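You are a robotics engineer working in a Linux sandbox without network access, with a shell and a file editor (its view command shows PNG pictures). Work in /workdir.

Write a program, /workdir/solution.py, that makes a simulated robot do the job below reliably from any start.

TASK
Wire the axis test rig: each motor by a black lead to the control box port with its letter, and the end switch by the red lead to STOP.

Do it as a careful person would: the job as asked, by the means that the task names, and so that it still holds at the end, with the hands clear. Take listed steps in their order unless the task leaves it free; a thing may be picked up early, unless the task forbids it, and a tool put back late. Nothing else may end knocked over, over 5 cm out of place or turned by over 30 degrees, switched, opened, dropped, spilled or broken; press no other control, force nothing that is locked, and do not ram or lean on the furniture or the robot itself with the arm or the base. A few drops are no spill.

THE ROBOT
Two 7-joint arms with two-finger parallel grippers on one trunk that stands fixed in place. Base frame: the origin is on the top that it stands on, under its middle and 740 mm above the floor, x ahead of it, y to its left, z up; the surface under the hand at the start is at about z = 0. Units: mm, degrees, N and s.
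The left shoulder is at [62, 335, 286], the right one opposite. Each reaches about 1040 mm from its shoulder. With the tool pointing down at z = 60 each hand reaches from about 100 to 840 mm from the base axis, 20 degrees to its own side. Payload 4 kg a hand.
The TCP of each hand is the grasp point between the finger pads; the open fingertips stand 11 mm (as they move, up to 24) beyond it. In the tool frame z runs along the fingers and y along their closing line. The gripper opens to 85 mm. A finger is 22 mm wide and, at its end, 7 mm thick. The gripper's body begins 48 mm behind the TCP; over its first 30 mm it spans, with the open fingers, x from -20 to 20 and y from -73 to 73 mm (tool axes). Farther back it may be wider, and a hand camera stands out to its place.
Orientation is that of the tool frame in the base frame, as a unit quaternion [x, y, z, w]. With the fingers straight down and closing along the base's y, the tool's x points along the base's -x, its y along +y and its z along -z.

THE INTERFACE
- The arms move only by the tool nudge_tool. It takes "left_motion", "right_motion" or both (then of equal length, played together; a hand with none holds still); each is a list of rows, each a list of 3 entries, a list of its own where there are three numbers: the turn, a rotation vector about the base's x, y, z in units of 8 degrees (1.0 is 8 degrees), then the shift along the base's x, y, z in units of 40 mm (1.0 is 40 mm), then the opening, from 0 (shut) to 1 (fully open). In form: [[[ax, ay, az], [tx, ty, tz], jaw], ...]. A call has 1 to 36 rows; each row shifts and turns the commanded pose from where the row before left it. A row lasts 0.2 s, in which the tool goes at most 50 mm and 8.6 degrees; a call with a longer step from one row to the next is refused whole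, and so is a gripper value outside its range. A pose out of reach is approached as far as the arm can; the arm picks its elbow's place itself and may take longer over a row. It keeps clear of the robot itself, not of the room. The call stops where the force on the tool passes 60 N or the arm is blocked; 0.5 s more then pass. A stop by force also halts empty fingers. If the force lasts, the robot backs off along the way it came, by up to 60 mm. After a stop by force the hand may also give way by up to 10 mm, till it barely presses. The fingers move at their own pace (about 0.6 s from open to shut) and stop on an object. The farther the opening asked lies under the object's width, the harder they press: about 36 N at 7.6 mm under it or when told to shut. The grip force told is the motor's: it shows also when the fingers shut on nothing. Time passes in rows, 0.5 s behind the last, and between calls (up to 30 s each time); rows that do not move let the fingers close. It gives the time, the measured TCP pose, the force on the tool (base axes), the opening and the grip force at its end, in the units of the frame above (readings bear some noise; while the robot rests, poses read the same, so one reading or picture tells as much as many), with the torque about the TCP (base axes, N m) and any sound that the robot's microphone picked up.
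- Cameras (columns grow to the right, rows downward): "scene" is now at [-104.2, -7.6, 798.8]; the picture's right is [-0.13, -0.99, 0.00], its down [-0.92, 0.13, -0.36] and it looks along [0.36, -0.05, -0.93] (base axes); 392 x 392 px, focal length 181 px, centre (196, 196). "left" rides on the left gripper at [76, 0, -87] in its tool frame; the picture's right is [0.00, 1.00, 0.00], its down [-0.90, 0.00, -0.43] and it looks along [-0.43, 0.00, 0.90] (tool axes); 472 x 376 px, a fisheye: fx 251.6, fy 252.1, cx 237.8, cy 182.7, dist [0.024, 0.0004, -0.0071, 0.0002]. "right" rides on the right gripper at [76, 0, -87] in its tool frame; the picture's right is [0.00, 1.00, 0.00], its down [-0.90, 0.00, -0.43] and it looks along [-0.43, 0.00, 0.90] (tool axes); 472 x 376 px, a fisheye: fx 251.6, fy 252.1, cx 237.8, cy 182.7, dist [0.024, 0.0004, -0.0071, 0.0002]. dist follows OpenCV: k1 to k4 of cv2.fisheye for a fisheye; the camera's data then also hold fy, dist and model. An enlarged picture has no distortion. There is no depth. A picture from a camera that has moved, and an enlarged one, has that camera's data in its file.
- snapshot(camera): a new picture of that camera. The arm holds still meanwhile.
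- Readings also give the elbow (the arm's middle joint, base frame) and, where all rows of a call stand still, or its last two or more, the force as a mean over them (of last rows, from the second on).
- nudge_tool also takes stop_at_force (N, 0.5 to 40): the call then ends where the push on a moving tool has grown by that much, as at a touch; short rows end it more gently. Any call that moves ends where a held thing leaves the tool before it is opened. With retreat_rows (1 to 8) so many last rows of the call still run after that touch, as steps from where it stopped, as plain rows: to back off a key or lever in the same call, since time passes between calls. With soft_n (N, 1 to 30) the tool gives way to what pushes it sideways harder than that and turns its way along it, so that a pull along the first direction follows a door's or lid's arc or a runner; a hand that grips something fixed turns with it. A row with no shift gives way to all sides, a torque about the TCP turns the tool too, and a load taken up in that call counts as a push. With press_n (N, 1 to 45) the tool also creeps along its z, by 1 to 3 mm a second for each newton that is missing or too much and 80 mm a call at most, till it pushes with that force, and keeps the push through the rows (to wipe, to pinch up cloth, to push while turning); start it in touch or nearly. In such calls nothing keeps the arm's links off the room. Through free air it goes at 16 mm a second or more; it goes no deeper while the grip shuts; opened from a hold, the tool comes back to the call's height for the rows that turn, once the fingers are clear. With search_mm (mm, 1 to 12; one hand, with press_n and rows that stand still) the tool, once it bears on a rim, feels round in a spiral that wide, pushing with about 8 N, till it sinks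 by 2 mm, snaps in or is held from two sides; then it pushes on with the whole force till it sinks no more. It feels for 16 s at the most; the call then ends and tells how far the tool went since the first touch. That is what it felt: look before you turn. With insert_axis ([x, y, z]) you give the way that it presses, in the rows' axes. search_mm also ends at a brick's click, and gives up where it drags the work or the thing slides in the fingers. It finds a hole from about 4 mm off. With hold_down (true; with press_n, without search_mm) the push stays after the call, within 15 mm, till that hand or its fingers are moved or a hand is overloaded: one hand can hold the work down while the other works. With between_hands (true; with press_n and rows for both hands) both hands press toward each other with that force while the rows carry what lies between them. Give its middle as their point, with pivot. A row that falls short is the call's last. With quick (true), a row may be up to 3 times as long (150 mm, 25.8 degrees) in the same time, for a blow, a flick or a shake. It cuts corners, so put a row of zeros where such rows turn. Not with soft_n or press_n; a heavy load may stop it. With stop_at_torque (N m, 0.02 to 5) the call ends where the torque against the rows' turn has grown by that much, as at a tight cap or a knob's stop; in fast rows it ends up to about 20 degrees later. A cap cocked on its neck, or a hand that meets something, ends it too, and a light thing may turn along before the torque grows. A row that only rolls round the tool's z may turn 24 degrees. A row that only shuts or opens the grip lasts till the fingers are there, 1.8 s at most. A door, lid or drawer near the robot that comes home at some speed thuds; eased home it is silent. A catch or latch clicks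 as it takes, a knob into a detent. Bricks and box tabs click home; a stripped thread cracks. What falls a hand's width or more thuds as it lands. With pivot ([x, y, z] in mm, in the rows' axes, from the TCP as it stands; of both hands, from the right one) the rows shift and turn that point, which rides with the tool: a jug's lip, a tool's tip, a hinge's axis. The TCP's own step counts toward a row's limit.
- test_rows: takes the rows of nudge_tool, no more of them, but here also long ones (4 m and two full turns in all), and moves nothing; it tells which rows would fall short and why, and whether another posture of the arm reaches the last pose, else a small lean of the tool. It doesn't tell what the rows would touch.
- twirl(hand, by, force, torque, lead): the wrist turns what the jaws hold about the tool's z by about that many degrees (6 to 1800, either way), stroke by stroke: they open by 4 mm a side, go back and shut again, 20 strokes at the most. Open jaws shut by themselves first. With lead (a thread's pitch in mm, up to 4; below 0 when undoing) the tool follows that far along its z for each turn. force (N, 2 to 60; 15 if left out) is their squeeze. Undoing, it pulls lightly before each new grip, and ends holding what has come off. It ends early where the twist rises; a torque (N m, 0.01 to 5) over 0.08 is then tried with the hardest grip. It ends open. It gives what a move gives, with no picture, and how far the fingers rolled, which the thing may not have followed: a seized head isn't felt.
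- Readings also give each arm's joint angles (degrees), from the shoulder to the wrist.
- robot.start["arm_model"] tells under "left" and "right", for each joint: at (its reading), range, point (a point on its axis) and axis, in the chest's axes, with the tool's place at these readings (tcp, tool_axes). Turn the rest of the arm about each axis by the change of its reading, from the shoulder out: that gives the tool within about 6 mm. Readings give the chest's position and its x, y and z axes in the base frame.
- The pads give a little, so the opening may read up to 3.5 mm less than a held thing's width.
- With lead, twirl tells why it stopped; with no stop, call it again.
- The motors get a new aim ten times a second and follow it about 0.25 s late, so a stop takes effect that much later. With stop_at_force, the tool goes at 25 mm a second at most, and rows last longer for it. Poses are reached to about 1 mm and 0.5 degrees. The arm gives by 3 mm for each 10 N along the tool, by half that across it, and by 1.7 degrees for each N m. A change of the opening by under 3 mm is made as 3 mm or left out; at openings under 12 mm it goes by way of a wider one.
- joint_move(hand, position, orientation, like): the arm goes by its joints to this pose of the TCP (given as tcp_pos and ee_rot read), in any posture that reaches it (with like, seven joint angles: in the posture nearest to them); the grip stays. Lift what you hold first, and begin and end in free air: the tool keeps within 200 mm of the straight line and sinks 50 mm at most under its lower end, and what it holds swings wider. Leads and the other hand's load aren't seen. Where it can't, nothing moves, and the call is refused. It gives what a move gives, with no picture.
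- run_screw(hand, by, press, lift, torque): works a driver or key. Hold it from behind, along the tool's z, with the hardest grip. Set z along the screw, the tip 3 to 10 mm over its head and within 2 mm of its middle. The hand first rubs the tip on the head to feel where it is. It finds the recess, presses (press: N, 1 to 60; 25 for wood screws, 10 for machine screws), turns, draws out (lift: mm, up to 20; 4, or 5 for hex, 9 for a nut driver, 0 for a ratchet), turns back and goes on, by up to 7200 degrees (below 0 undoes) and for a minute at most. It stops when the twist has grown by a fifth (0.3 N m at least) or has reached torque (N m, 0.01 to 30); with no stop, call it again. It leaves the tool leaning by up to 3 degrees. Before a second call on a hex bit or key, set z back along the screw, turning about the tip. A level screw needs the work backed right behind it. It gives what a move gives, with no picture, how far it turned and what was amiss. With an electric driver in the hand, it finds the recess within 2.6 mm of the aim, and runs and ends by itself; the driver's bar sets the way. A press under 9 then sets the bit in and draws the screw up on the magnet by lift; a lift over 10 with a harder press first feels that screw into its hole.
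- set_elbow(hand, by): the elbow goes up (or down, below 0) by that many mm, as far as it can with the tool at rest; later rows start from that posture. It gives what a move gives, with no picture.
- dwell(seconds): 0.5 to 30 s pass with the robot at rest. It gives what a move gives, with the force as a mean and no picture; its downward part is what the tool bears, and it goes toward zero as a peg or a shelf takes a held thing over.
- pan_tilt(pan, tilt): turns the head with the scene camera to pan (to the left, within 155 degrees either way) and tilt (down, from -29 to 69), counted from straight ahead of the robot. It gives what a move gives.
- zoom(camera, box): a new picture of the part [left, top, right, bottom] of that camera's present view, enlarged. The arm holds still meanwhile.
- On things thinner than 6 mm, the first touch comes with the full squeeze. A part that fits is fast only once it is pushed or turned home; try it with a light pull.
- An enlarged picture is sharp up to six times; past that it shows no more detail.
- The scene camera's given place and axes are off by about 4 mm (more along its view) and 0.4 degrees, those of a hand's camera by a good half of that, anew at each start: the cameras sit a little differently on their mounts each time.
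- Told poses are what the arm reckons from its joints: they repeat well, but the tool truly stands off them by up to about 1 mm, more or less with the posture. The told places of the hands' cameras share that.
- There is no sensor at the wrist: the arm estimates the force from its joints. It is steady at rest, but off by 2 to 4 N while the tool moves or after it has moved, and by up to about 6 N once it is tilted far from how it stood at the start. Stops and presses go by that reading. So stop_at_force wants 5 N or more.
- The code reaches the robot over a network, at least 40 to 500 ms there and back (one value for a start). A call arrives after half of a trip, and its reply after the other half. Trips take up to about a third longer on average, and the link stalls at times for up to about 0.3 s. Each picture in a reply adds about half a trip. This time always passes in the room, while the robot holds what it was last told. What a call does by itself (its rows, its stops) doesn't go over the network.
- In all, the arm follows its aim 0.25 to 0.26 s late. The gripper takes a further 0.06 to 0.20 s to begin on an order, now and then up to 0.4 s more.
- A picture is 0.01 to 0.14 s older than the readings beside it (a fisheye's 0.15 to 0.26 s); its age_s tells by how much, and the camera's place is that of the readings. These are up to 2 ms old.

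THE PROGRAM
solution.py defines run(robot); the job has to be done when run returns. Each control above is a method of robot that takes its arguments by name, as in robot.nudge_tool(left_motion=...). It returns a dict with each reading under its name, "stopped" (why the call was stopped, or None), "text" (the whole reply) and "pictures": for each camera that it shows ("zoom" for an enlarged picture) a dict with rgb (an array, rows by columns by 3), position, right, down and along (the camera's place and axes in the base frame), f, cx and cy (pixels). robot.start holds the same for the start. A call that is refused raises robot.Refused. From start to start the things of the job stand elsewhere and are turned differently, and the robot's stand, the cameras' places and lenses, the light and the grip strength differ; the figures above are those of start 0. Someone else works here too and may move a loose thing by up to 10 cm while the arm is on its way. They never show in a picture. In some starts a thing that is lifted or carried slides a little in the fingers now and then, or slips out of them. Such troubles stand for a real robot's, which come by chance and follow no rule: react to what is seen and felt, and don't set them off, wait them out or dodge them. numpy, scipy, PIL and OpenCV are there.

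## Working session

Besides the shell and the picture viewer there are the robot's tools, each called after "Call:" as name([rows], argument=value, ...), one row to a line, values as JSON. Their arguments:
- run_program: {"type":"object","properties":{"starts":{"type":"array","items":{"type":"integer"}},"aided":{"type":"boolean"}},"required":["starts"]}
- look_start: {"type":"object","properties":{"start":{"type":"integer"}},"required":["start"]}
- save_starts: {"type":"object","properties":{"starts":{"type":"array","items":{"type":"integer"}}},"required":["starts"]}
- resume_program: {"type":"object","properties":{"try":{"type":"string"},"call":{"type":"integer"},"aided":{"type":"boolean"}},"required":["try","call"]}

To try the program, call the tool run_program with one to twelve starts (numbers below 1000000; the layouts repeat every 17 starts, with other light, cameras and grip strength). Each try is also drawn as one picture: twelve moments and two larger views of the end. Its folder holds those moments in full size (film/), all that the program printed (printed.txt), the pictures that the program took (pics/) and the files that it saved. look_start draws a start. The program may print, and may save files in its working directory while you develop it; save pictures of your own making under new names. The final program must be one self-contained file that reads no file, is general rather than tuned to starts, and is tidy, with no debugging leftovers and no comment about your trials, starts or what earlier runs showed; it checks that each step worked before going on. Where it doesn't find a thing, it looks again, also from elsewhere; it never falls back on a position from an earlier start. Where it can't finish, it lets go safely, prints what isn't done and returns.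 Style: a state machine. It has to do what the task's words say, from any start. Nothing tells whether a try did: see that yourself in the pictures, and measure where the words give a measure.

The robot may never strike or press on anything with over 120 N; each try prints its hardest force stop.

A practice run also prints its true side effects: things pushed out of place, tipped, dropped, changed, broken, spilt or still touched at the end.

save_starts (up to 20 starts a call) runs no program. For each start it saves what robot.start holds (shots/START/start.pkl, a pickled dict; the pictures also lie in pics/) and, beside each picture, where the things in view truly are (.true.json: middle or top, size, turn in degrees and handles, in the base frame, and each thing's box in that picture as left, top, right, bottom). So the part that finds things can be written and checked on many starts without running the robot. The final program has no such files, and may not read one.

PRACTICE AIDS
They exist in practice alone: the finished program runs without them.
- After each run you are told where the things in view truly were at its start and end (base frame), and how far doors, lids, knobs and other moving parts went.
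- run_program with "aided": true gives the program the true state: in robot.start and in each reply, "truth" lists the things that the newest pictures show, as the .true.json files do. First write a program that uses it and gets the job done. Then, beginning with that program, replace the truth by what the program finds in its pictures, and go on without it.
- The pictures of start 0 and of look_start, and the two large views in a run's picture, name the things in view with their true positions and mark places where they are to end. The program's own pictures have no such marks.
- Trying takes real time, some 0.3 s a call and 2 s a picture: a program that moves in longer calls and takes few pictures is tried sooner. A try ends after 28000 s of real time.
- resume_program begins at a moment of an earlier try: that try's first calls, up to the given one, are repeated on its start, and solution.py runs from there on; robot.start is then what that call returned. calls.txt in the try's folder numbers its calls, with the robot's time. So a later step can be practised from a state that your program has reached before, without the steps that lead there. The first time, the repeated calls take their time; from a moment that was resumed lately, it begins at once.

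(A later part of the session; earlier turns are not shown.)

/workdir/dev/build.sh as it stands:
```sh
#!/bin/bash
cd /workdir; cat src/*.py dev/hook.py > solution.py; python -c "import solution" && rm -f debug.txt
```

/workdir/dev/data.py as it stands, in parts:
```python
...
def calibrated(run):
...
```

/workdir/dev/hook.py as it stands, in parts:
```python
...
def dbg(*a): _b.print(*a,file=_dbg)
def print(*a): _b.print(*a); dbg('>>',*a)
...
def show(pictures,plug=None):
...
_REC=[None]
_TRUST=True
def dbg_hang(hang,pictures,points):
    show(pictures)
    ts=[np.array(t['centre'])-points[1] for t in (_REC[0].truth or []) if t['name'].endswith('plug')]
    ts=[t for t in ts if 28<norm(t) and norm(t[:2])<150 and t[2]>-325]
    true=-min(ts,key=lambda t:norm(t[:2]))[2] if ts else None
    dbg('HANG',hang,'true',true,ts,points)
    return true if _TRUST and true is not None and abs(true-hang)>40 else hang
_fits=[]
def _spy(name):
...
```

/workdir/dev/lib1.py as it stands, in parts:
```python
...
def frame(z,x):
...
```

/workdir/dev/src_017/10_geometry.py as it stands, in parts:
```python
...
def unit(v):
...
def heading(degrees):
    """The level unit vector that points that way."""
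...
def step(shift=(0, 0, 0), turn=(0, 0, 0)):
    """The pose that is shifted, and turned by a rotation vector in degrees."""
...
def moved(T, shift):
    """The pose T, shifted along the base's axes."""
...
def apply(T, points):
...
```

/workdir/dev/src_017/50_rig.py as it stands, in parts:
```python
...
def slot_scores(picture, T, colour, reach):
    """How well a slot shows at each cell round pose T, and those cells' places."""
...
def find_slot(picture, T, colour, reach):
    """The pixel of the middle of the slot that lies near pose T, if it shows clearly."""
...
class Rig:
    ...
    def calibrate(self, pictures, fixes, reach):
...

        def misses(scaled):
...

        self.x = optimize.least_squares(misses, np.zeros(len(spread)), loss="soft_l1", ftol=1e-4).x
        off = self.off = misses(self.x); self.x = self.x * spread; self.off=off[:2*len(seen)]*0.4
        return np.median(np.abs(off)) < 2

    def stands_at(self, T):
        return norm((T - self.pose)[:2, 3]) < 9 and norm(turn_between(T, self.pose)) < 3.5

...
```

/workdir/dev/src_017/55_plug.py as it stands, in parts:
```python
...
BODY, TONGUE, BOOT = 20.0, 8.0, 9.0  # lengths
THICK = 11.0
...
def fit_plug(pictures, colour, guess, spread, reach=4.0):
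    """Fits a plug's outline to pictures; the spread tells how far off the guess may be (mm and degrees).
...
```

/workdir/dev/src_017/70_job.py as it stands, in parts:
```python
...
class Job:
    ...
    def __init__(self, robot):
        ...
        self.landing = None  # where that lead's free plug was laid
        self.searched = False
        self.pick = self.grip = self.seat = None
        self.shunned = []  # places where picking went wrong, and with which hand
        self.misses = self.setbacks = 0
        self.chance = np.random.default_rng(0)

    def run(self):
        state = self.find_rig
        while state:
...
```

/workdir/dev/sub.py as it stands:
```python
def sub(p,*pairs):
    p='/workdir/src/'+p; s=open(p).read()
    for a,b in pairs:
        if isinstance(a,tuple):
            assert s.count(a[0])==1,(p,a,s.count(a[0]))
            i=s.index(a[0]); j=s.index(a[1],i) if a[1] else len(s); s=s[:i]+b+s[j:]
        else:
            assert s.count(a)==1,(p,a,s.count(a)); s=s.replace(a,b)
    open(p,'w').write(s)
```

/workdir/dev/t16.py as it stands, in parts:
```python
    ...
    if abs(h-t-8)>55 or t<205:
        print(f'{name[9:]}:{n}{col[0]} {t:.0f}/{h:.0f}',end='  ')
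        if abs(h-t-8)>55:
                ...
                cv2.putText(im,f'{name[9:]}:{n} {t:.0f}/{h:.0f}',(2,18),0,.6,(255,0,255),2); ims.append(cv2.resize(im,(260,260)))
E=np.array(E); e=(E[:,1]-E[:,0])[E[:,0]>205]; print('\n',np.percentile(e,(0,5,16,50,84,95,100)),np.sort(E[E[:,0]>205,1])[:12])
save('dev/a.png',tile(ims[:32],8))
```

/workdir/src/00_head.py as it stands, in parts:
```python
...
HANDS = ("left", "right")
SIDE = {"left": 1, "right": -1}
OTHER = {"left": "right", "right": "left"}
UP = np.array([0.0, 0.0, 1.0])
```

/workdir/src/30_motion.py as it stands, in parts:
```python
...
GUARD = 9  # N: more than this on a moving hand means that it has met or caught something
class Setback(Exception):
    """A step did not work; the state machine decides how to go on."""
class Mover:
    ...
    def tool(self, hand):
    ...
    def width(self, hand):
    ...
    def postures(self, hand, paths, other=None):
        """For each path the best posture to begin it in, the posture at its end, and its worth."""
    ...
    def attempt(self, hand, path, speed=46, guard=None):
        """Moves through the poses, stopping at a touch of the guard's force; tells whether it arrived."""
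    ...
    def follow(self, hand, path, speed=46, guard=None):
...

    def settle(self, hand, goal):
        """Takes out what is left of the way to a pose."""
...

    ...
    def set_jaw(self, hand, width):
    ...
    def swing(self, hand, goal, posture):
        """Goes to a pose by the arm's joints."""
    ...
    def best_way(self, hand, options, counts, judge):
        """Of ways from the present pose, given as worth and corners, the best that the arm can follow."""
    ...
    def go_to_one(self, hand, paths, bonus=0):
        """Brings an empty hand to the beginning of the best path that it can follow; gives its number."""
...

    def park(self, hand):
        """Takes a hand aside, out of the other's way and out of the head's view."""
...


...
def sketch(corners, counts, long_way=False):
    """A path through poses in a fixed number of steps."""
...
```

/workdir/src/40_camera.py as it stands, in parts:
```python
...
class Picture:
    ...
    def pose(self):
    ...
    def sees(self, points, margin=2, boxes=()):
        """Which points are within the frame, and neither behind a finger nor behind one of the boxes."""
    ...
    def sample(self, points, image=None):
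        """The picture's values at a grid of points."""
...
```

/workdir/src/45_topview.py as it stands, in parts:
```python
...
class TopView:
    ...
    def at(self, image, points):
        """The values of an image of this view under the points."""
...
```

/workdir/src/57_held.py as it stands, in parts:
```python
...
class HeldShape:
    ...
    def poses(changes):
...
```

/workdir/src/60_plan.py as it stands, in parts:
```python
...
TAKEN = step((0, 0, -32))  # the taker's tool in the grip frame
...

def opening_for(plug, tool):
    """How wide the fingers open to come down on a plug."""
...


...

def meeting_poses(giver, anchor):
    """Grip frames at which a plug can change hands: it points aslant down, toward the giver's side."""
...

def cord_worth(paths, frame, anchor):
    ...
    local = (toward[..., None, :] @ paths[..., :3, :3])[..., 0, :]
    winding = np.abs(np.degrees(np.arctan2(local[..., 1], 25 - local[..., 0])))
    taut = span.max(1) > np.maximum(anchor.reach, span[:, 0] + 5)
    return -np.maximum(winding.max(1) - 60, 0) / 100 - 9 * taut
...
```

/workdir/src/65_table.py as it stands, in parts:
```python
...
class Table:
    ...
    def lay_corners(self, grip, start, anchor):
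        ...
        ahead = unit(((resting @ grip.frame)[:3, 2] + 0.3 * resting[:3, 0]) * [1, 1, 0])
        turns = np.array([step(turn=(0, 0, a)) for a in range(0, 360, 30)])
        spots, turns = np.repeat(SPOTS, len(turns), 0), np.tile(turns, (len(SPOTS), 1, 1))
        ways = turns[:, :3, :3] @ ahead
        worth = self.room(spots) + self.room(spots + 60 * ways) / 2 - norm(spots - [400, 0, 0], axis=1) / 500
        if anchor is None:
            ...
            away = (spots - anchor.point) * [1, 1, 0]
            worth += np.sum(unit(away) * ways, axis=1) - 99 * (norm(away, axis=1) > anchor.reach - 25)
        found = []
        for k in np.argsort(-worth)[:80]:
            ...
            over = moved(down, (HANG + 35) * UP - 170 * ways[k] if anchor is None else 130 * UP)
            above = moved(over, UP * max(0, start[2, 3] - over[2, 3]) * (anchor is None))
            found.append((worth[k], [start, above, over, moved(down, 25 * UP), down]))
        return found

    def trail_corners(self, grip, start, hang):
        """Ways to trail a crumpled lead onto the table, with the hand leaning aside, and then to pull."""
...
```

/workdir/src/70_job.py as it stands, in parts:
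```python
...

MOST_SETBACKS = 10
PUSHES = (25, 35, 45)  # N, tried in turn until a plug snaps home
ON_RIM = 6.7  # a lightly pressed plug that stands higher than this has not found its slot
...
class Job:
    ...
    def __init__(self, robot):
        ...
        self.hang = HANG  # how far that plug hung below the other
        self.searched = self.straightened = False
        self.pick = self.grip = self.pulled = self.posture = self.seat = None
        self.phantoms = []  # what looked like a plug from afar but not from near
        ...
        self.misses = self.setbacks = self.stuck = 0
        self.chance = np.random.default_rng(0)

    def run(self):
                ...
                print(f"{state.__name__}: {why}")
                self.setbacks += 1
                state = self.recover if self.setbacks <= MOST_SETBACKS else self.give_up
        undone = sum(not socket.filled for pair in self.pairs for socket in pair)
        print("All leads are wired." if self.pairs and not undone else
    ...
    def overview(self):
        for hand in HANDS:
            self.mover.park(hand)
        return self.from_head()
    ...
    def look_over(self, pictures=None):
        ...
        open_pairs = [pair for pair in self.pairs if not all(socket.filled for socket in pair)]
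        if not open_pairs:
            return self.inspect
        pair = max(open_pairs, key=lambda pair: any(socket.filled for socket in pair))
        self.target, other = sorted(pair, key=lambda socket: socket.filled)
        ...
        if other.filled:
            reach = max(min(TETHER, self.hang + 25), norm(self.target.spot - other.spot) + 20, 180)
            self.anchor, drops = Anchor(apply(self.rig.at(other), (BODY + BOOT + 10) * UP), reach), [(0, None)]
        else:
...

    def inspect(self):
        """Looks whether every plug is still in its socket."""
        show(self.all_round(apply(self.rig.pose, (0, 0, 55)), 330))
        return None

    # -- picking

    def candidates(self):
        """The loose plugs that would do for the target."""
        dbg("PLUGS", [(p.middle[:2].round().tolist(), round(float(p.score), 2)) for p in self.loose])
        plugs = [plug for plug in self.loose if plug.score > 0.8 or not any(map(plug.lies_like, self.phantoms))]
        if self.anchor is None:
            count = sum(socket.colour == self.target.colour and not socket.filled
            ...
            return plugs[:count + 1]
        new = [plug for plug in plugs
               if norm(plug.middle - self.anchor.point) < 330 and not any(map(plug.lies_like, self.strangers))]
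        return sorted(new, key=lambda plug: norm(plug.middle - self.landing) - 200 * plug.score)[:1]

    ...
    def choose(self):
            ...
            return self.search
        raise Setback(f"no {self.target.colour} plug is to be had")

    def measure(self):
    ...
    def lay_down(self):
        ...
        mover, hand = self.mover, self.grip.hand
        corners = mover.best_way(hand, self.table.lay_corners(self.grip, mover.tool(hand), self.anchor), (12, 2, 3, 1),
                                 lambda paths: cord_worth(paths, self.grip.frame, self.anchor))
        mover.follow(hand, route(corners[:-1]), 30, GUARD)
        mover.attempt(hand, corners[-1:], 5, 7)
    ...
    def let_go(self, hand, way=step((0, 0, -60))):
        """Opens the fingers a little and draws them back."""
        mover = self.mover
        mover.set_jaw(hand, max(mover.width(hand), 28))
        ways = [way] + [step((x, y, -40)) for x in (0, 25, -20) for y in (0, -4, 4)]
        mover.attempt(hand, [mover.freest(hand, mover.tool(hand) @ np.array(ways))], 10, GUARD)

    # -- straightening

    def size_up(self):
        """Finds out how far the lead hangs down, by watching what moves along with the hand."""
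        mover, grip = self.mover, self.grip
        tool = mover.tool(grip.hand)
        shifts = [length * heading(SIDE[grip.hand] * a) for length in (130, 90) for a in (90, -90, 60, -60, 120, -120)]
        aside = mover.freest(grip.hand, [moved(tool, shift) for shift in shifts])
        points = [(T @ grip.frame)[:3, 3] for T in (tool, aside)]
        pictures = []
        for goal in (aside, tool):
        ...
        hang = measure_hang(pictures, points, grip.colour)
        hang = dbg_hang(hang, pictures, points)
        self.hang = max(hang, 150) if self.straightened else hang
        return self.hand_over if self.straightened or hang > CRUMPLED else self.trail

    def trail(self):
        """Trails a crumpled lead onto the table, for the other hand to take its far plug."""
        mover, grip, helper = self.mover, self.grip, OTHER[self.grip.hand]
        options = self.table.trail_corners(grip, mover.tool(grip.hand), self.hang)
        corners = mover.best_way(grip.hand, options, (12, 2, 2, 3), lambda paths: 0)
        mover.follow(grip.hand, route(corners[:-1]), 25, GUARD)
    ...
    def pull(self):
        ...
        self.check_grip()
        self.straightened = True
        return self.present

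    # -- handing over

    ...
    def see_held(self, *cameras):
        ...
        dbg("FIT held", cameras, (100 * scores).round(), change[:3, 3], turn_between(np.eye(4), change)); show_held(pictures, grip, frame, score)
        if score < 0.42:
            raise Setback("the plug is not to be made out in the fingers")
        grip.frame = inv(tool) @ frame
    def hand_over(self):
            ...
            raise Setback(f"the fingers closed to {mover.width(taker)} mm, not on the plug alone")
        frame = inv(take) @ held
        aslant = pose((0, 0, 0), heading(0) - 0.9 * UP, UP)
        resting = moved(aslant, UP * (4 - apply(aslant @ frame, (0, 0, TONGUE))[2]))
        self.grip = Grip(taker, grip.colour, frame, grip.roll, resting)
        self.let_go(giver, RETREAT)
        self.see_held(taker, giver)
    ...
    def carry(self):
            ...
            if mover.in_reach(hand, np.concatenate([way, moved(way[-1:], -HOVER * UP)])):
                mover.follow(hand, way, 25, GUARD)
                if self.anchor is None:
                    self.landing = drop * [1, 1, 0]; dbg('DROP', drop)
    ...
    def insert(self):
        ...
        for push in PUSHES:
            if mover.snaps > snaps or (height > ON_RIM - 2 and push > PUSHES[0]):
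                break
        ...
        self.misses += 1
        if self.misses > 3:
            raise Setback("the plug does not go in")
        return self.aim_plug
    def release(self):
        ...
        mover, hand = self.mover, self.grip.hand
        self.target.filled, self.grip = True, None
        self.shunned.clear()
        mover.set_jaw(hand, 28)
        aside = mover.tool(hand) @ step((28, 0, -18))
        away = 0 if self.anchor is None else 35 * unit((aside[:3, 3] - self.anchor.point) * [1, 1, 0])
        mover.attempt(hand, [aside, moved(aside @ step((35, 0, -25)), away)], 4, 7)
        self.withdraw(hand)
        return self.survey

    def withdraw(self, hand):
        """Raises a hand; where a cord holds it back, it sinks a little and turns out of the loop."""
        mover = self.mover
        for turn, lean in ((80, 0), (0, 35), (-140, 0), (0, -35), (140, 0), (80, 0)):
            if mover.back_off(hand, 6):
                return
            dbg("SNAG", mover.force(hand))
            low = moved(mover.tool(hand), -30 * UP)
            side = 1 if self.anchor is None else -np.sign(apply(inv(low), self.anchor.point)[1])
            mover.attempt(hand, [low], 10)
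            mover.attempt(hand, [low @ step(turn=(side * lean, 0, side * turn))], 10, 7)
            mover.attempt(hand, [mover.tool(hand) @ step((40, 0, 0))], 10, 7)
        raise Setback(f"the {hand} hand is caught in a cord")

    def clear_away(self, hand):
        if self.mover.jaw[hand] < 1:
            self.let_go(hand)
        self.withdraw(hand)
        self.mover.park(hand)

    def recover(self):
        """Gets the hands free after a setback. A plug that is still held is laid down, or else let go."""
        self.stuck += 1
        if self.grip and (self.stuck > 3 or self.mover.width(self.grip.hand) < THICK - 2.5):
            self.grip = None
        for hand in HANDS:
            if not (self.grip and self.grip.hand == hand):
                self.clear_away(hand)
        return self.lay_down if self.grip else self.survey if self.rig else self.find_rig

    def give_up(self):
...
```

```bash
cd /workdir; cat > dev/t17.py <<'E'
exec(open('/workdir/dev/data.py').read())
import re
def presence(rig,socket,pictures):
    T=rig.at(socket); out=[]
    for p in pictures:
        body,boot=(apply(T,[[(0,t,z) for t in ts for z in zs]]) for ts,zs in (((-3,0,3),(12,15,18)),((-1,1),(25,27))))
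        if p.sees(body).all() and p.sees(boot).all():
            tint={"white": (0.3, 0.3, 0.4), "red": (1.4, -1, 0)}[socket.colour]
            a,b=(np.median(np.log(p.sample(x)+15)@tint) for x in (body,boot))
            out.append(a-b)
    return np.array(out)
for run in sys.argv[1:]:
    start,pics,fixes,rig,ok=calibrated(run)
    n=0; st=[]
    for l in open(f'runs/{run}/debug.txt'):
        m=re.match(r'  #(\d+)',l)
        if m: n=int(m.group(1))
        if l.startswith('STATE'): st.append((n,l.split()[1]))
    st.append((n+1,''))
    for (a,s),(b,_) in zip(st,st[1:]):
        if s in('inspect','find_rig'):
            P=[p for p in pics if a<p.n<=b][-9:]
            if s=='find_rig': P=[p for p in pics if a<p.n<=b][6:]
            print(run,s,a,len(P))
            for so in rig.ports+rig.parts:
                c=apply(rig.at(so),10.5*UP); tr=any(norm(t['centre']-c)<5 for p in P for t in p.truth if t['name'].endswith('plug'))
                pr=presence(rig,so,P); sl=[slot_scores(p,rig.at(so),so.colour,(2,2))[0].max() for p in P]
                if tr or a>0 or np.median(pr)>0.2: print('  ',so.colour[0],int(tr),'med %.2f'%np.median(pr),np.round(pr,1),'slot %.2f %.2f'%tuple(np.sort(sl)[-2:]))
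E
python dev/t17.py 017_start3 017_start5 020_start0 020_start7 020_start9
```

```text
017_start3 find_rig 0 9
   w 0 med 0.78 [0.4 0.8 0.7 0.8 0.9 0.8 0.8 0.  0.8] slot 0.99 0.99
   r 0 med 0.53 [ 0.5 -0.1  0.3 -0.   1.1  0.6  1.1  1.2] slot 0.98 0.98
   w 0 med 0.22 [-0.2 -0.   0.2 -0.   0.8 -0.   0.6  0.6  0.8] slot 0.99 0.99
   w 0 med 0.80 [-0.9  1.5  0.8  0.8  0.8  0.9  0.8  0.3  0.8] slot 0.99 0.99
017_start3 inspect 680 9
   w 1 med 0.28 [0.4 0.5 0.1 0.2 0.2 0.4 0.2 0.3 1.5] slot 0.24 0.31
   w 1 med 0.18 [ 0.5  0.2 -0.1 -0.1  0.3  0.6  0.1  0.   1.4] slot 0.45 0.50
   w 1 med 0.04 [ 0.1 -0.8  0.1  0.   0.   0.   0.   0.2  0.3] slot 0.45 0.50
   r 1 med 0.04 [-0.   0.  -0.4  0.2  0.1  1.  -0.8 -0.6  0.1] slot 0.31 0.41
   w 1 med 0.29 [0.1 0.3 0.2 0.3 0.1 1.  1.  0.2 0.6] slot 0.08 0.13
   w 1 med -0.04 [ 1.2 -0.   0.   0.  -0.1 -0.4 -0.  -0.5  0. ] slot 0.52 0.52
   w 1 med 1.07 [0.2 0.6 1.5 1.6 1.  0.8 1.3 1.2 1.1] slot 0.31 0.37
   r 1 med -0.26 [-0.  -0.7 -0.4 -0.3 -0.4 -0.5 -0.2 -0.1  0. ] slot 0.43 0.46
017_start5 find_rig 0 9
   w 0 med 0.79 [0.3 0.8 0.8 0.8 0.8 0.8 0.8 0.1 0.9] slot 0.99 0.99
   r 0 med 0.40 [ 0.3 -0.  -0.1 -0.1  1.1  0.5  1.1  1.1] slot 0.98 0.98
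   w 0 med 0.23 [-0.6  0.1 -0.   0.8  0.1  0.4  0.9  0.8] slot 0.99 0.99
   w 0 med 0.73 [-0.8  1.3  0.8  0.6  0.7  1.5  0.8  0.2  0.5] slot 0.99 0.99
017_start5 find_rig 728 9
   w 1 med 0.14 [ 0.2 -0.   0.3  0.1  0.2 -0.   0.3 -0.   0.1] slot 0.24 0.24
   w 1 med 0.96 [ 0.1  1.  -0.1  1.3  0.   1.5  0.2  1.6  1. ] slot 0.35 0.40
   w 1 med 0.08 [ 0.5  0.   0.9 -0.   0.9  0.1 -0.1  0.1  0.2] slot 0.46 0.48
   r 1 med -0.11 [-0.  -0.1  0.1 -0.1  0.7 -0.1 -0.7 -0.2 -0.6] slot 0.48 0.49
   w 1 med 1.37 [1.4 1.4 0.3 1.2 0.8 1.6 0.7 1.4 1.6] slot 0.25 0.31
   w 1 med 0.09 [ 0.   0.1  1.5 -0.   0.4  0.   1.3 -0.1  0.1] slot 0.49 0.51
   w 1 med -0.02 [ 0.8 -0.1  0.1 -0.   0.1 -0.  -0.  -0.  -0.1] slot 0.52 0.53
   r 1 med -0.32 [-0.2 -0.5 -0.1 -0.5 -0.1 -0.8 -0.3 -0.4 -0.2] slot 0.43 0.44
017_start5 inspect 779 9
   w 1 med 0.13 [ 0.2 -0.   0.5 -0.   0.1 -0.   0.6 -0.1  0.2] slot 0.24 0.24
   w 1 med 0.45 [ 0.1  0.8 -0.2  1.1  0.1  1.6  0.4  1.7  0.4] slot 0.39 0.40
   w 1 med 0.11 [ 0.5  0.   0.3 -0.2  0.2  0.1  0.1  0.1  0.2] slot 0.45 0.48
   r 1 med -0.04 [-0.   0.  -0.2 -0.   0.1 -0.  -1.  -0.2 -0.9] slot 0.45 0.47
   w 1 med 1.29 [1.5 1.3 0.7 1.1 1.3 1.4 0.9 1.2 1.7] slot 0.22 0.23
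   w 1 med -0.02 [-0.   0.1  1.4 -0.2 -0.4  0.1  1.3 -0.1 -0.1] slot 0.49 0.53
   w 1 med -0.01 [ 0.8 -0.1 -0.  -0.1 -0.  -0.  -0.1 -0.   0. ] slot 0.52 0.53
   r 1 med -0.27 [-0.2 -0.4 -0.2 -0.6 -0.1 -0.6 -0.4 -0.3 -0.2] slot 0.42 0.47
020_start0 find_rig 0 9
   w 0 med 0.80 [ 0.8  0.9  0.8  0.8  0.8 -0.1  0.8  0.8  0.8] slot 0.99 0.99
   r 0 med 0.70 [ 0.4 -0.1  0.9  0.2  1.3  1.   0.7] slot 0.98 0.98
   w 0 med 0.69 [ 0.9 -0.   0.7 -0.   0.3  1.3  0.6  0.7  0.7] slot 0.99 0.99
   w 0 med 0.80 [-0.1  0.8  0.6  1.3  0.8 -0.   0.1  0.9  0.8] slot 0.99 0.99
020_start0 find_rig 554 9
   w 0 med 0.17 [ 0.8  0.7  0.9  0.2 -0.2 -1.3  0.9  0.  -0.2] slot 0.99 0.99
   w 0 med -0.00 [ 0.6 -0.1  0.8 -0.6  0.  -0.7  0.8 -0.7 -0. ] slot 0.99 0.99
   w 1 med 0.18 [0.1 0.2 0.2 0.2 0.5 0.1 0.7 0.1 1.2] slot 0.34 0.34
   r 0 med 0.47 [ 0.4 -0.8  0.9 -0.6  0.5  0.5  0.8 -0.6  0.7] slot 0.98 0.98
   w 1 med 0.13 [1.4 0.1 0.1 0.  0.  0.1 0.2 0.1 0.7] slot 0.66 0.67
   w 0 med 0.63 [ 1.   0.6  0.7  0.6 -0.  -0.4  0.8  0.7 -0.4] slot 0.99 0.99
   w 0 med -0.06 [-0.1 -0.3 -0.4 -0.1  0.5  0.5 -0.1 -0.  -0. ] slot 0.99 0.99
   r 0 med -0.45 [ 0.9 -0.4 -0.1 -0.7 -0.7  0.  -0.7 -0.9 -0.2] slot 0.98 0.98
020_start0 find_rig 768 9
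   w 0 med 0.09 [ 0.8  0.3  0.5 -0.   0.1 -0.4  0.8  0.   0.1] slot 0.99 0.99
   w 1 med 0.16 [0.4 0.1 0.3 0.2 0.4 0.  1.6 0.1 0.1] slot 0.48 0.55
   w 1 med 0.18 [0.5 0.2 0.  0.2 0.9 0.1 0.  0.1 0.3] slot 0.32 0.34
   r 0 med -0.41 [ 0.4 -1.  -0.4 -0.5  1.2  0.1 -0.5 -0.6  1.2] slot 0.98 0.98
   w 1 med 0.14 [ 1.4 -0.   0.1 -0.1  0.7 -0.1  1.1  0.   0.2] slot 0.62 0.64
   w 0 med 0.36 [ 0.9  0.6 -0.   1.6 -1.2 -0.1  0.4  1.4 -0.4] slot 0.99 1.00
   w 0 med 0.00 [-0.1 -0.1 -0.  -0.   0.8  1.4  0.   0.   0.4] slot 0.99 0.99
   r 0 med -0.30 [ 0.8 -0.5  0.8 -0.7 -0.3 -0.   0.5 -0.7 -0.4] slot 0.98 0.98
020_start7 find_rig 0 9
   w 0 med 0.80 [0.5 0.8 0.8 0.8 0.8 0.8 0.8 0.  0.8] slot 0.99 0.99
   r 0 med 0.41 [ 0.4 -0.1  0.3  0.4  1.2  0.4  1.2  1.3] slot 0.98 0.98
   w 0 med 0.42 [-0.7  0.   0.2  0.8  0.   0.6  0.9  0.8] slot 1.00 1.00
   w 0 med 0.79 [-1.4  1.4  0.8  0.8  0.8  1.2  0.8  0.5  0.8] slot 0.99 0.99
020_start9 find_rig 0 9
   w 0 med 0.79 [0.8 0.8 0.7 0.8 0.8 0.6 0.6 0.8 0.8] slot 0.99 0.99
   w 0 med 0.58 [-0.1  1.3 -0.   0.6  0.7 -0.  -0.   0.7  1. ] slot 0.99 0.99
```

```bash
cd /workdir; python - <<'E'
s=open('dev/t17.py').read()
a=s.index('def presence'); b=s.index('for run in')
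s=s[:a]+'''def presence(rig,socket,pictures):
    T=rig.at(socket)@pose(0.5*UP,-UP,(1,0,0))
    return np.array([fit_plug([p],socket.colour,T,(1,1,.5,1,1,1),2.5).score for p in pictures if p.camera!='scene'])
'''+s[b:]
s=s.replace("if tr or a>0 or np.median(pr)>0.2:","if True:").replace("'med %.2f'%np.median(pr),np.round(pr,1)","'mean %.2f'%np.mean(pr)").replace("print('  ',","print('|',").replace(",'slot %.2f %.2f'%tuple(np.sort(sl)[-2:]))",",end=' ')").replace("print(run,s,a,len(P))","print('\\n',run,s,a,len(P))")
open('dev/t17.py','w').write(s)
E
time python dev/t17.py 017_start3 017_start5 020_start0
```

```text
 017_start3 find_rig 0 9
| w 0 mean 0.21 | w 0 mean 0.18 | w 0 mean 0.09 | r 0 mean 0.36 | w 0 mean 0.05 | w 0 mean 0.12 | w 0 mean 0.04 | r 0 mean 0.19 
 017_start3 inspect 680 9
| w 1 mean 0.28 | w 1 mean 0.28 | w 1 mean 0.27 | r 1 mean 0.45 | w 1 mean 0.31 | w 1 mean 0.57 | w 1 mean 0.33 | r 1 mean 0.48 
 017_start5 find_rig 0 9
| w 0 mean 0.13 | w 0 mean 0.16 | w 0 mean 0.06 | r 0 mean 0.37 | w 0 mean 0.10 | w 0 mean 0.09 | w 0 mean 0.12 | r 0 mean 0.16 
 017_start5 find_rig 728 9
| w 1 mean 0.34 | w 1 mean 0.27 | w 1 mean 0.33 | r 1 mean 0.48 | w 1 mean 0.33 | w 1 mean 0.28 | w 1 mean 0.39 | r 1 mean 0.50 
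 017_start5 inspect 779 9
| w 1 mean 0.31 | w 1 mean 0.22 | w 1 mean 0.36 | r 1 mean 0.51 | w 1 mean 0.35 | w 1 mean 0.32 | w 1 mean 0.39 | r 1 mean 0.47 
 020_start0 find_rig 0 9
| w 0 mean 0.12 | w 0 mean 0.11 | w 0 mean 0.03 | r 0 mean 0.33 | w 0 mean 0.10 | w 0 mean 0.07 | w 0 mean 0.08 | r 0 mean 0.23 
 020_start0 find_rig 554 9
| w 0 mean 0.08 | w 0 mean 0.20 | w 1 mean 0.40 | r 0 mean 0.17 | w 1 mean 0.38 | w 0 mean 0.11 | w 0 mean 0.14 | r 0 mean 0.25 
 020_start0 find_rig 768 9
| w 0 mean 0.05 | w 1 mean 0.29 | w 1 mean 0.37 | r 0 mean 0.10 | w 1 mean 0.31 | w 0 mean 0.17 | w 0 mean 0.10 | r 0 mean 0.33 
real	0m36.259s
user	0m37.659s
sys	0m1.372s
```

```bash
cd /workdir; cat > /tmp/e.py <<'E'
exec(open('dev/sub.py').read())
sub('60_plan.py',
('''def opening_for(plug, tool):''','''def rear_grip(hand, colour, frame, roll):
    """The grip of a hand that holds a plug from behind; it would lay the plug down leaning."""
    aslant = pose((0, 0, 0), heading(0) - 0.9 * UP, UP)
    return Grip(hand, colour, frame, roll, moved(aslant, UP * (4 - apply(aslant @ frame, (0, 0, TONGUE))[2])))


def opening_for(plug, tool):'''),
('''    winding = np.abs(np.degrees(np.arctan2(local[..., 1], 25 - local[..., 0])))
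''','''    behind = local[..., 0] if frame[0, 2] < -0.5 else -local[..., 0]
    winding = np.abs(np.degrees(np.arctan2(local[..., 1], 25 + behind)))
'''),
('''def meeting_poses(''','''def side_path(seat):
    """From a seated plug sideways out of its cord's arch."""
    return [seat @ step((28, 0, -18)), seat @ step((63, 0, -43))]


def meeting_poses('''),
)
sub('65_table.py',
('''        turns = np.array([step(turn=(0, 0, a)) for a in range(0, 360, 30)])
''','''        turns = np.array([step(turn=(0, 0, a)) for a in range(0, 360, 30)])
        room_up = HIGH - start[2, 3] if anchor is None else anchor.reach - 40 - norm(start[:3, 3] - anchor.point)
        risen = moved(start, UP * max(0, min(room_up, (HIGH if anchor is None else 190) - start[2, 3])))
'''),
('''            worth += np.sum(unit(away) * ways, axis=1) - 99 * (norm(away, axis=1) > anchor.reach - 25)
''','''            worth += 2 * np.sum(unit(away) * ways, axis=1) - 99 * (norm(away, axis=1) > anchor.reach - 25)
            worth += norm(away, axis=1) / 100
'''),
(('''            above = moved(over, UP * max(0, start[2, 3]''','''        return found

    def trail'''),'''            above = moved(over, UP * max(0, risen[2, 3] - over[2, 3]))
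            found.append((worth[k], [start, risen, above, over, moved(down, 25 * UP), down]))
'''),
)
sub('50_rig.py',
('''    def stands_at(self, T):''','''    def emptied(self, pictures, count):
        """The sockets that were filled and now show their slots; if they are fewer than count, also
        those whose plugs show least."""
        def shows(socket):
            T = self.at(socket) @ pose(0.5 * UP, -UP, heading(0))
            return np.mean([fit_plug([picture], socket.colour, T, (1, 1, 0.5, 1, 1, 1), 2.5).score
                            for picture in pictures]) - 0.15 * (socket.colour == "red")

        filled = [socket for socket in self.ports + self.parts if socket.filled]
        found = [socket for socket in filled
                 if any(find_slot(picture, self.at(socket), socket.colour, 3) is not None for picture in pictures)]
        if len(found) < count:
            found += sorted((socket for socket in filled if socket not in found), key=shows)[:count - len(found)]
        return found

    def stands_at(self, T):'''),
('''        self.x = optimize.least_squares(misses, np.zeros(len(spread)), loss="soft_l1", ftol=1e-4).x
        off = self.off = misses(self.x); self.x = self.x * spread; self.off=off[:2*len(seen)]*0.4
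        return np.median(np.abs(off)) < 2
''','''        best = optimize.least_squares(misses, np.zeros(len(spread)), loss="soft_l1", ftol=1e-4).x
        return np.median(np.abs(misses(best))) < 2
'''),
)
sub('30_motion.py',
('''    def park(self, hand):''','''    def unwind(self, hand):
        """Brings an arm with something hanging from its hand into a plain posture, at its present height."""
        spots = np.array([pose((430, SIDE[hand] * 200, self.tool(hand)[2, 3]), -UP, heading(a))
                          for a in range(0, 360, 45)])
        begin, _, worth = self.postures(hand, spots[:, None])
        self.swing(hand, spots[worth.argmax()], begin[worth.argmax()])

    def park(self, hand):'''),
)
sub('70_job.py',
("MOST_SETBACKS = 10\n","MOST_SETBACKS = 14\nMOST_PER_PLUG = 6  # setbacks with a lead's second plug, before the lead is begun anew\n"),
(("        self.searched = self.straightened = False\n","        self.chance ="),'''        self.searched = False
        self.pick = self.grip = self.pulled = self.posture = self.seat = None
        self.spoilt = []  # sockets whose plugs have to come out again
        self.phantoms = []  # what looked like a plug from afar but not from near
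        self.shunned = []  # places where picking went wrong, and with which hand
        self.setbacks = self.stuck = 0
        self.failures = self.pulls = self.doubts = self.misses = 0  # with the plug in work
'''),
("                self.setbacks += 1\n","                self.setbacks += 1\n                self.failures += 1\n"),
('''        if not open_pairs:
            return self.inspect
''','''        if self.mover.pops or not open_pairs:
            return self.inspect
        if self.spoilt:
            return self.unplug
'''),
(("            reach = max(min(TETHER, self.hang + 25)","            self.anchor, drops = Anchor"),'''            if self.failures > MOST_PER_PLUG:
                self.spoilt = [other]
                return self.unplug
            reach = max(min(TETHER, self.hang + 45) - 8 * self.failures, norm(self.target.spot - other.spot) + 20, 180)
'''),
(("    def inspect(self):","    # -- picking"),'''    def inspect(self):
        """Looks whether every plug is still in its socket. If one is not, all half-wired leads are begun anew."""
        pictures = self.all_round(apply(self.rig.pose, (0, 0, 55)), 330)
        show(pictures)
        for socket in self.rig.emptied(pictures, self.mover.pops):
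            print("A plug has come out of its socket.")
            socket.filled = False
        self.mover.pops = 0
        self.spoilt = [a for pair in self.pairs for a, b in (pair, pair[::-1]) if a.filled and not b.filled]
        return None if all(socket.filled for pair in self.pairs for socket in pair) else self.look_over

'''),
('''        new = [plug for plug in plugs
               if norm(plug.middle - self.anchor.point) < 330 and not any(map(plug.lies_like, self.strangers))]
''','''        new = [plug for plug in plugs if norm(plug.middle - self.anchor.point) < 330
               and norm(plug.middle - self.landing) < 200 and not any(map(plug.lies_like, self.strangers))]
'''),
("                self.straightened = False\n",""),
('''        raise Setback(f"no {self.target.colour} plug is to be had")
''','''        self.failures += MOST_PER_PLUG
        raise Setback(f"no {self.target.colour} plug is to be had")
'''),
('''        corners = mover.best_way(hand, self.table.lay_corners(self.grip, mover.tool(hand), self.anchor), (12, 2, 3, 1),
                                 lambda paths: cord_worth(paths, self.grip.frame, self.anchor))
''','''        if self.stuck > 1 and mover.tool(hand)[2, 3] > HIGH - 20:
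            mover.unwind(hand)
        options = self.table.lay_corners(self.grip, mover.tool(hand), self.anchor)
        corners = mover.best_way(hand, options, (4, 12, 2, 3, 1),
                                 lambda paths: cord_worth(paths, self.grip.frame, self.anchor))
        mover.follow(hand, corners[1:2], 5, 6)
        corners = corners[1:]
'''),
("        points = [(T @ grip.frame)[:3, 3] for T in (tool, aside)]\n","        behind = -60 * unit(tool[:3, 0] * [1, 1, 0])\n        points = [(T @ grip.frame)[:3, 3] + behind for T in (tool, aside)]\n"),
(("        hang = dbg_hang(","    def trail("),'''        dbg_hang(hang, pictures, points)
        self.hang = np.clip(hang - 15, 170, HANG) if hang else HANG
        return self.trail if 0 < hang < CRUMPLED - 50 * self.pulls else self.hand_over

'''),
("self.table.trail_corners(grip, mover.tool(grip.hand), self.hang)","self.table.trail_corners(grip, mover.tool(grip.hand), 110)"),
('''        mover, grip, helper = self.mover, self.grip, OTHER[self.grip.hand]
''','''        mover, grip, helper = self.mover, self.grip, OTHER[self.grip.hand]
        self.pulls += 0.4
'''),
(("        self.straightened = True\n","    # -- handing"),'''        self.pulls += 0.6
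        return self.lay_down

'''),
('''        if score < 0.42:
''','''        if score < 0.4 + 0.11 * len(cameras) - 0.03 * min(self.doubts, 4):
            self.doubts += 1
'''),
(("        frame = inv(take) @ held\n","        self.let_go(giver, RETREAT)"),'''        self.grip = rear_grip(taker, grip.colour, inv(take) @ held, grip.roll)
'''),
('''            if mover.snaps > snaps or (height > ON_RIM - 2 and push > PUSHES[0]):''','''            if mover.snaps > snaps or height < -3.5 or (height > ON_RIM - 2 and push > PUSHES[0]):'''),
('''        if self.misses > 3:
''','''        if self.misses > 3 or height < -3.5:
'''),
(("        self.shunned.clear()\n","    def withdraw("),'''        self.shunned.clear()
        self.failures = self.pulls = self.doubts = 0
        mover.set_jaw(hand, 28)
        aside, out = side_path(mover.tool(hand))
        away = 0 if self.anchor is None else 35 * unit((aside[:3, 3] - self.anchor.point) * [1, 1, 0])
        mover.attempt(hand, [aside, moved(out, away)], 4, 7)
        self.withdraw(hand)
        return self.survey

    def unplug(self):
        """Pulls out the one seated plug of a lead, so that the lead can be laid out anew."""
        mover, socket = self.mover, self.spoilt[0]
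        place = self.rig.at(socket)
        partner = self.rig.at(next(b for pair in self.pairs for a, b in (pair, pair[::-1]) if a is socket))
        arch = unit(((self.landing if self.failures else partner[:3, 3]) - place[:3, 3]) * [1, 1, 0])
        seats = [moved(hover, -HOVER * UP) for roll in (0, 90)
                 for hover in hover_poses(place, inv(TAKEN) @ step(turn=(0, 0, roll)))]
        paths = np.array([sketch([moved(side_path(T)[1], 60 * UP), *side_path(T)[::-1], T,
                                  moved(T, UP * (HIGH - T[2, 3]))], (1, 1, 1, 4)) for T in seats])
        bonus = 0.5 * self.failures * self.chance.random(len(seats)) / MOST_PER_PLUG - paths[:, 0, :3, 0] @ arch
        hand = max(HANDS, key=lambda hand: np.max(mover.postures(hand, paths)[2] + bonus))
        mover.set_jaw(hand, 34)
        k = mover.go_to_one(hand, paths, bonus)
        mover.follow(hand, paths[k, 1:4], 5, GUARD)
        mover.set_jaw(hand, 0)
        grip = rear_grip(hand, socket.colour, inv(TAKEN), 90 * (k > 1))
        if not -1.5 < mover.width(hand) - grip.width < 5:
            raise Setback(f"the fingers closed to {mover.width(hand)} mm, not on the seated plug")
        pops = mover.pops
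        mover.follow(hand, [moved(seats[k], 25 * UP)], 1.5)
        dbg("UNPLUG", mover.pops - pops, mover.width(hand))
        mover.pops, self.grip, self.anchor = min(mover.pops, pops), grip, None
        self.check_grip()
        self.spoilt.pop(0).filled = False
        self.failures = 0
        return self.lay_down

'''),
)
s=open('dev/hook.py').read()
a=s.index('_TRUST=True'); b=s.index('_fits=[]')
s=s[:a]+'''def dbg_hang(hang,pictures,points):
    show(pictures)
    ts=[np.array(t['centre'])-points[0] for t in (_REC[0].truth or []) if t['name'].endswith('plug')]
    ts=[t for t in ts if t[2]<-25 and norm(t[:2])<150 and t[2]>-345]
    dbg('HANG',hang,'true',ts)
'''+s[b:]
open('dev/hook.py','w').write(s)
E
python /tmp/e.py; dev/build.sh; sed -n '/def size_up/,/def trail/p;/def lay_down/,/def let_go/p' src/70_job.py
```

```text
    def lay_down(self):
        """Lays the held plug on a free part of the table."""
        mover, hand = self.mover, self.grip.hand
        if self.stuck > 1 and mover.tool(hand)[2, 3] > HIGH - 20:
            mover.unwind(hand)
        options = self.table.lay_corners(self.grip, mover.tool(hand), self.anchor)
        corners = mover.best_way(hand, options, (4, 12, 2, 3, 1),
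                                 lambda paths: cord_worth(paths, self.grip.frame, self.anchor))
        mover.follow(hand, corners[1:2], 5, 6)
        corners = corners[1:]
        mover.follow(hand, route(corners[:-1]), 30, GUARD)
        mover.attempt(hand, corners[-1:], 5, 7)
        self.landing = (corners[-1] @ self.grip.frame)[:3, 3]
        self.grip = None
        self.let_go(hand)
        self.withdraw(hand)
        return self.survey

    def let_go(self, hand, way=step((0, 0, -60))):
    def size_up(self):
        """Finds out how far the lead hangs down, by watching what moves along with the hand."""
        mover, grip = self.mover, self.grip
        tool = mover.tool(grip.hand)
        shifts = [length * heading(SIDE[grip.hand] * a) for length in (130, 90) for a in (90, -90, 60, -60, 120, -120)]
        aside = mover.freest(grip.hand, [moved(tool, shift) for shift in shifts])
        behind = -60 * unit(tool[:3, 0] * [1, 1, 0])
        points = [(T @ grip.frame)[:3, 3] + behind for T in (tool, aside)]
        pictures = []
        for goal in (aside, tool):
            pictures.append(self.eyes.take("scene", np.mean(points, axis=0) - 170 * UP, 240))
            mover.follow(grip.hand, [goal], 20, GUARD)
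        self.check_grip()
        hang = measure_hang(pictures, points, grip.colour)
        dbg_hang(hang, pictures, points)
        self.hang = np.clip(hang - 15, 170, HANG) if hang else HANG
        return self.trail if 0 < hang < CRUMPLED - 50 * self.pulls else self.hand_over

    def trail(self):
```

```bash
cd /workdir; cat > /tmp/e.py <<'E'
exec(open('dev/sub.py').read())
sub('30_motion.py',
('''    def settle(self, hand, goal):''','''    def retrace(self, hand, path):
        """Goes back along a path from the nearest of its poses."""
        nearest = norm((path - self.tool(hand))[:, :3, 3], axis=1).argmin()
        self.attempt(hand, path[nearest::-1], 25, GUARD)

    def settle(self, hand, goal):'''))
sub('70_job.py',
("self.pick = self.grip = self.pulled = self.posture = self.seat = None","self.pick = self.grip = self.pulled = self.posture = self.way = self.seat = None"),
("        self.spoilt = []  # sockets whose plugs have to come out again\n","        self.spoilt = []  # sockets whose plugs have to come out again, and where their cords lead\n"),
("        self.failures = self.pulls = self.doubts = self.misses = 0  # with the plug in work\n","        self.failures = self.doubts = self.misses = 0  # with the plug in work\n        self.crumpled = CRUMPLED  # lowered with each try at straightening its lead\n"),
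("self.spoilt = [other]","self.spoilt = [(other, self.landing)]"),
("        self.spoilt = [a for pair in self.pairs for a, b in (pair, pair[::-1]) if a.filled and not b.filled]\n",
 "        self.spoilt = [(a, self.landing if b is self.target else self.rig.at(b)[:3, 3])\n                       for pair in self.pairs for a, b in (pair, pair[::-1]) if a.filled and not b.filled]\n"),
("0 < hang < CRUMPLED - 50 * self.pulls","0 < hang < self.crumpled"),
("        self.pulls += 0.4\n","        self.crumpled -= 15\n"),
("        self.pulls += 0.6\n","        self.crumpled -= 35\n"),
("        self.failures = self.pulls = self.doubts = 0\n","        self.failures, self.doubts, self.crumpled = 0, 0, CRUMPLED\n"),
("        self.target.filled, self.grip = True, None\n","        self.target.filled, self.grip, self.way = True, None, None\n"),
("                mover.follow(hand, way, 25, GUARD)\n                if self.anchor is None:","                self.way = way\n                mover.follow(hand, way, 25, GUARD)\n                if self.anchor is None:"),
(("        mover, socket = self.mover, self.spoilt[0]\n","        seats = [moved(hover"),'''        mover, (socket, toward) = self.mover, self.spoilt[0]
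        place = self.rig.at(socket)
        arch = unit((toward - place[:3, 3]) * [1, 1, 0])
'''),
("        bonus = 0.5 * self.failures * self.chance.random(len(seats)) / MOST_PER_PLUG - paths[:, 0, :3, 0] @ arch\n","        bonus = self.chance.random(len(seats)) - paths[:, 0, :3, 0] @ arch\n"),
(("        grip = rear_grip(hand, socket.colour, inv(TAKEN)","        return self.lay_down\n\n    def withdraw"),'''        pops = mover.pops
        mover.follow(hand, [moved(seats[k], 25 * UP)], 1.5)
        dbg("UNPLUG", mover.pops - pops, mover.width(hand))
        if mover.pops == pops and mover.width(hand) < THICK - 2.5 and self.stuck < 3:
            mover.pops += 1
            raise Setback("the fingers found no seated plug to pull out")
        socket.filled, self.anchor, self.failures, mover.pops = False, None, 0, pops
        self.spoilt.pop(0)
        self.grip = rear_grip(hand, socket.colour, inv(TAKEN), 90 * (k > 1))
        self.check_grip()
'''),
(('''        self.stuck += 1
        if self.grip and (self.stuck''','''        for hand in HANDS:
            if not (self.grip'''),'''        mover = self.mover
        self.stuck += 1
        if self.grip and self.way is not None:
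            mover.retrace(self.grip.hand, self.way)
        if self.grip and self.stuck > 3:
            tool = mover.tool(self.grip.hand)
            mover.attempt(self.grip.hand, [moved(tool, UP * min(0, 130 - tool[2, 3]))], 5, 6)
        if self.grip and (self.stuck > 3 or mover.width(self.grip.hand) < THICK - 2.5):
            self.grip = None
        self.way = None
'''),
)
sub('70_job.py',
('''        if mover.pops == pops and mover.width(hand) < THICK - 2.5 and self.stuck < 3:
            mover.pops += 1
            raise Setback("the fingers found no seated plug to pull out")
''','''        if mover.pops == pops and mover.width(hand) < THICK - 2.5:
            self.clear_away(hand)
            return self.inspect
'''))
E
python /tmp/e.py; dev/build.sh; cp -r src dev/src_021
```

```text
(no output)
```

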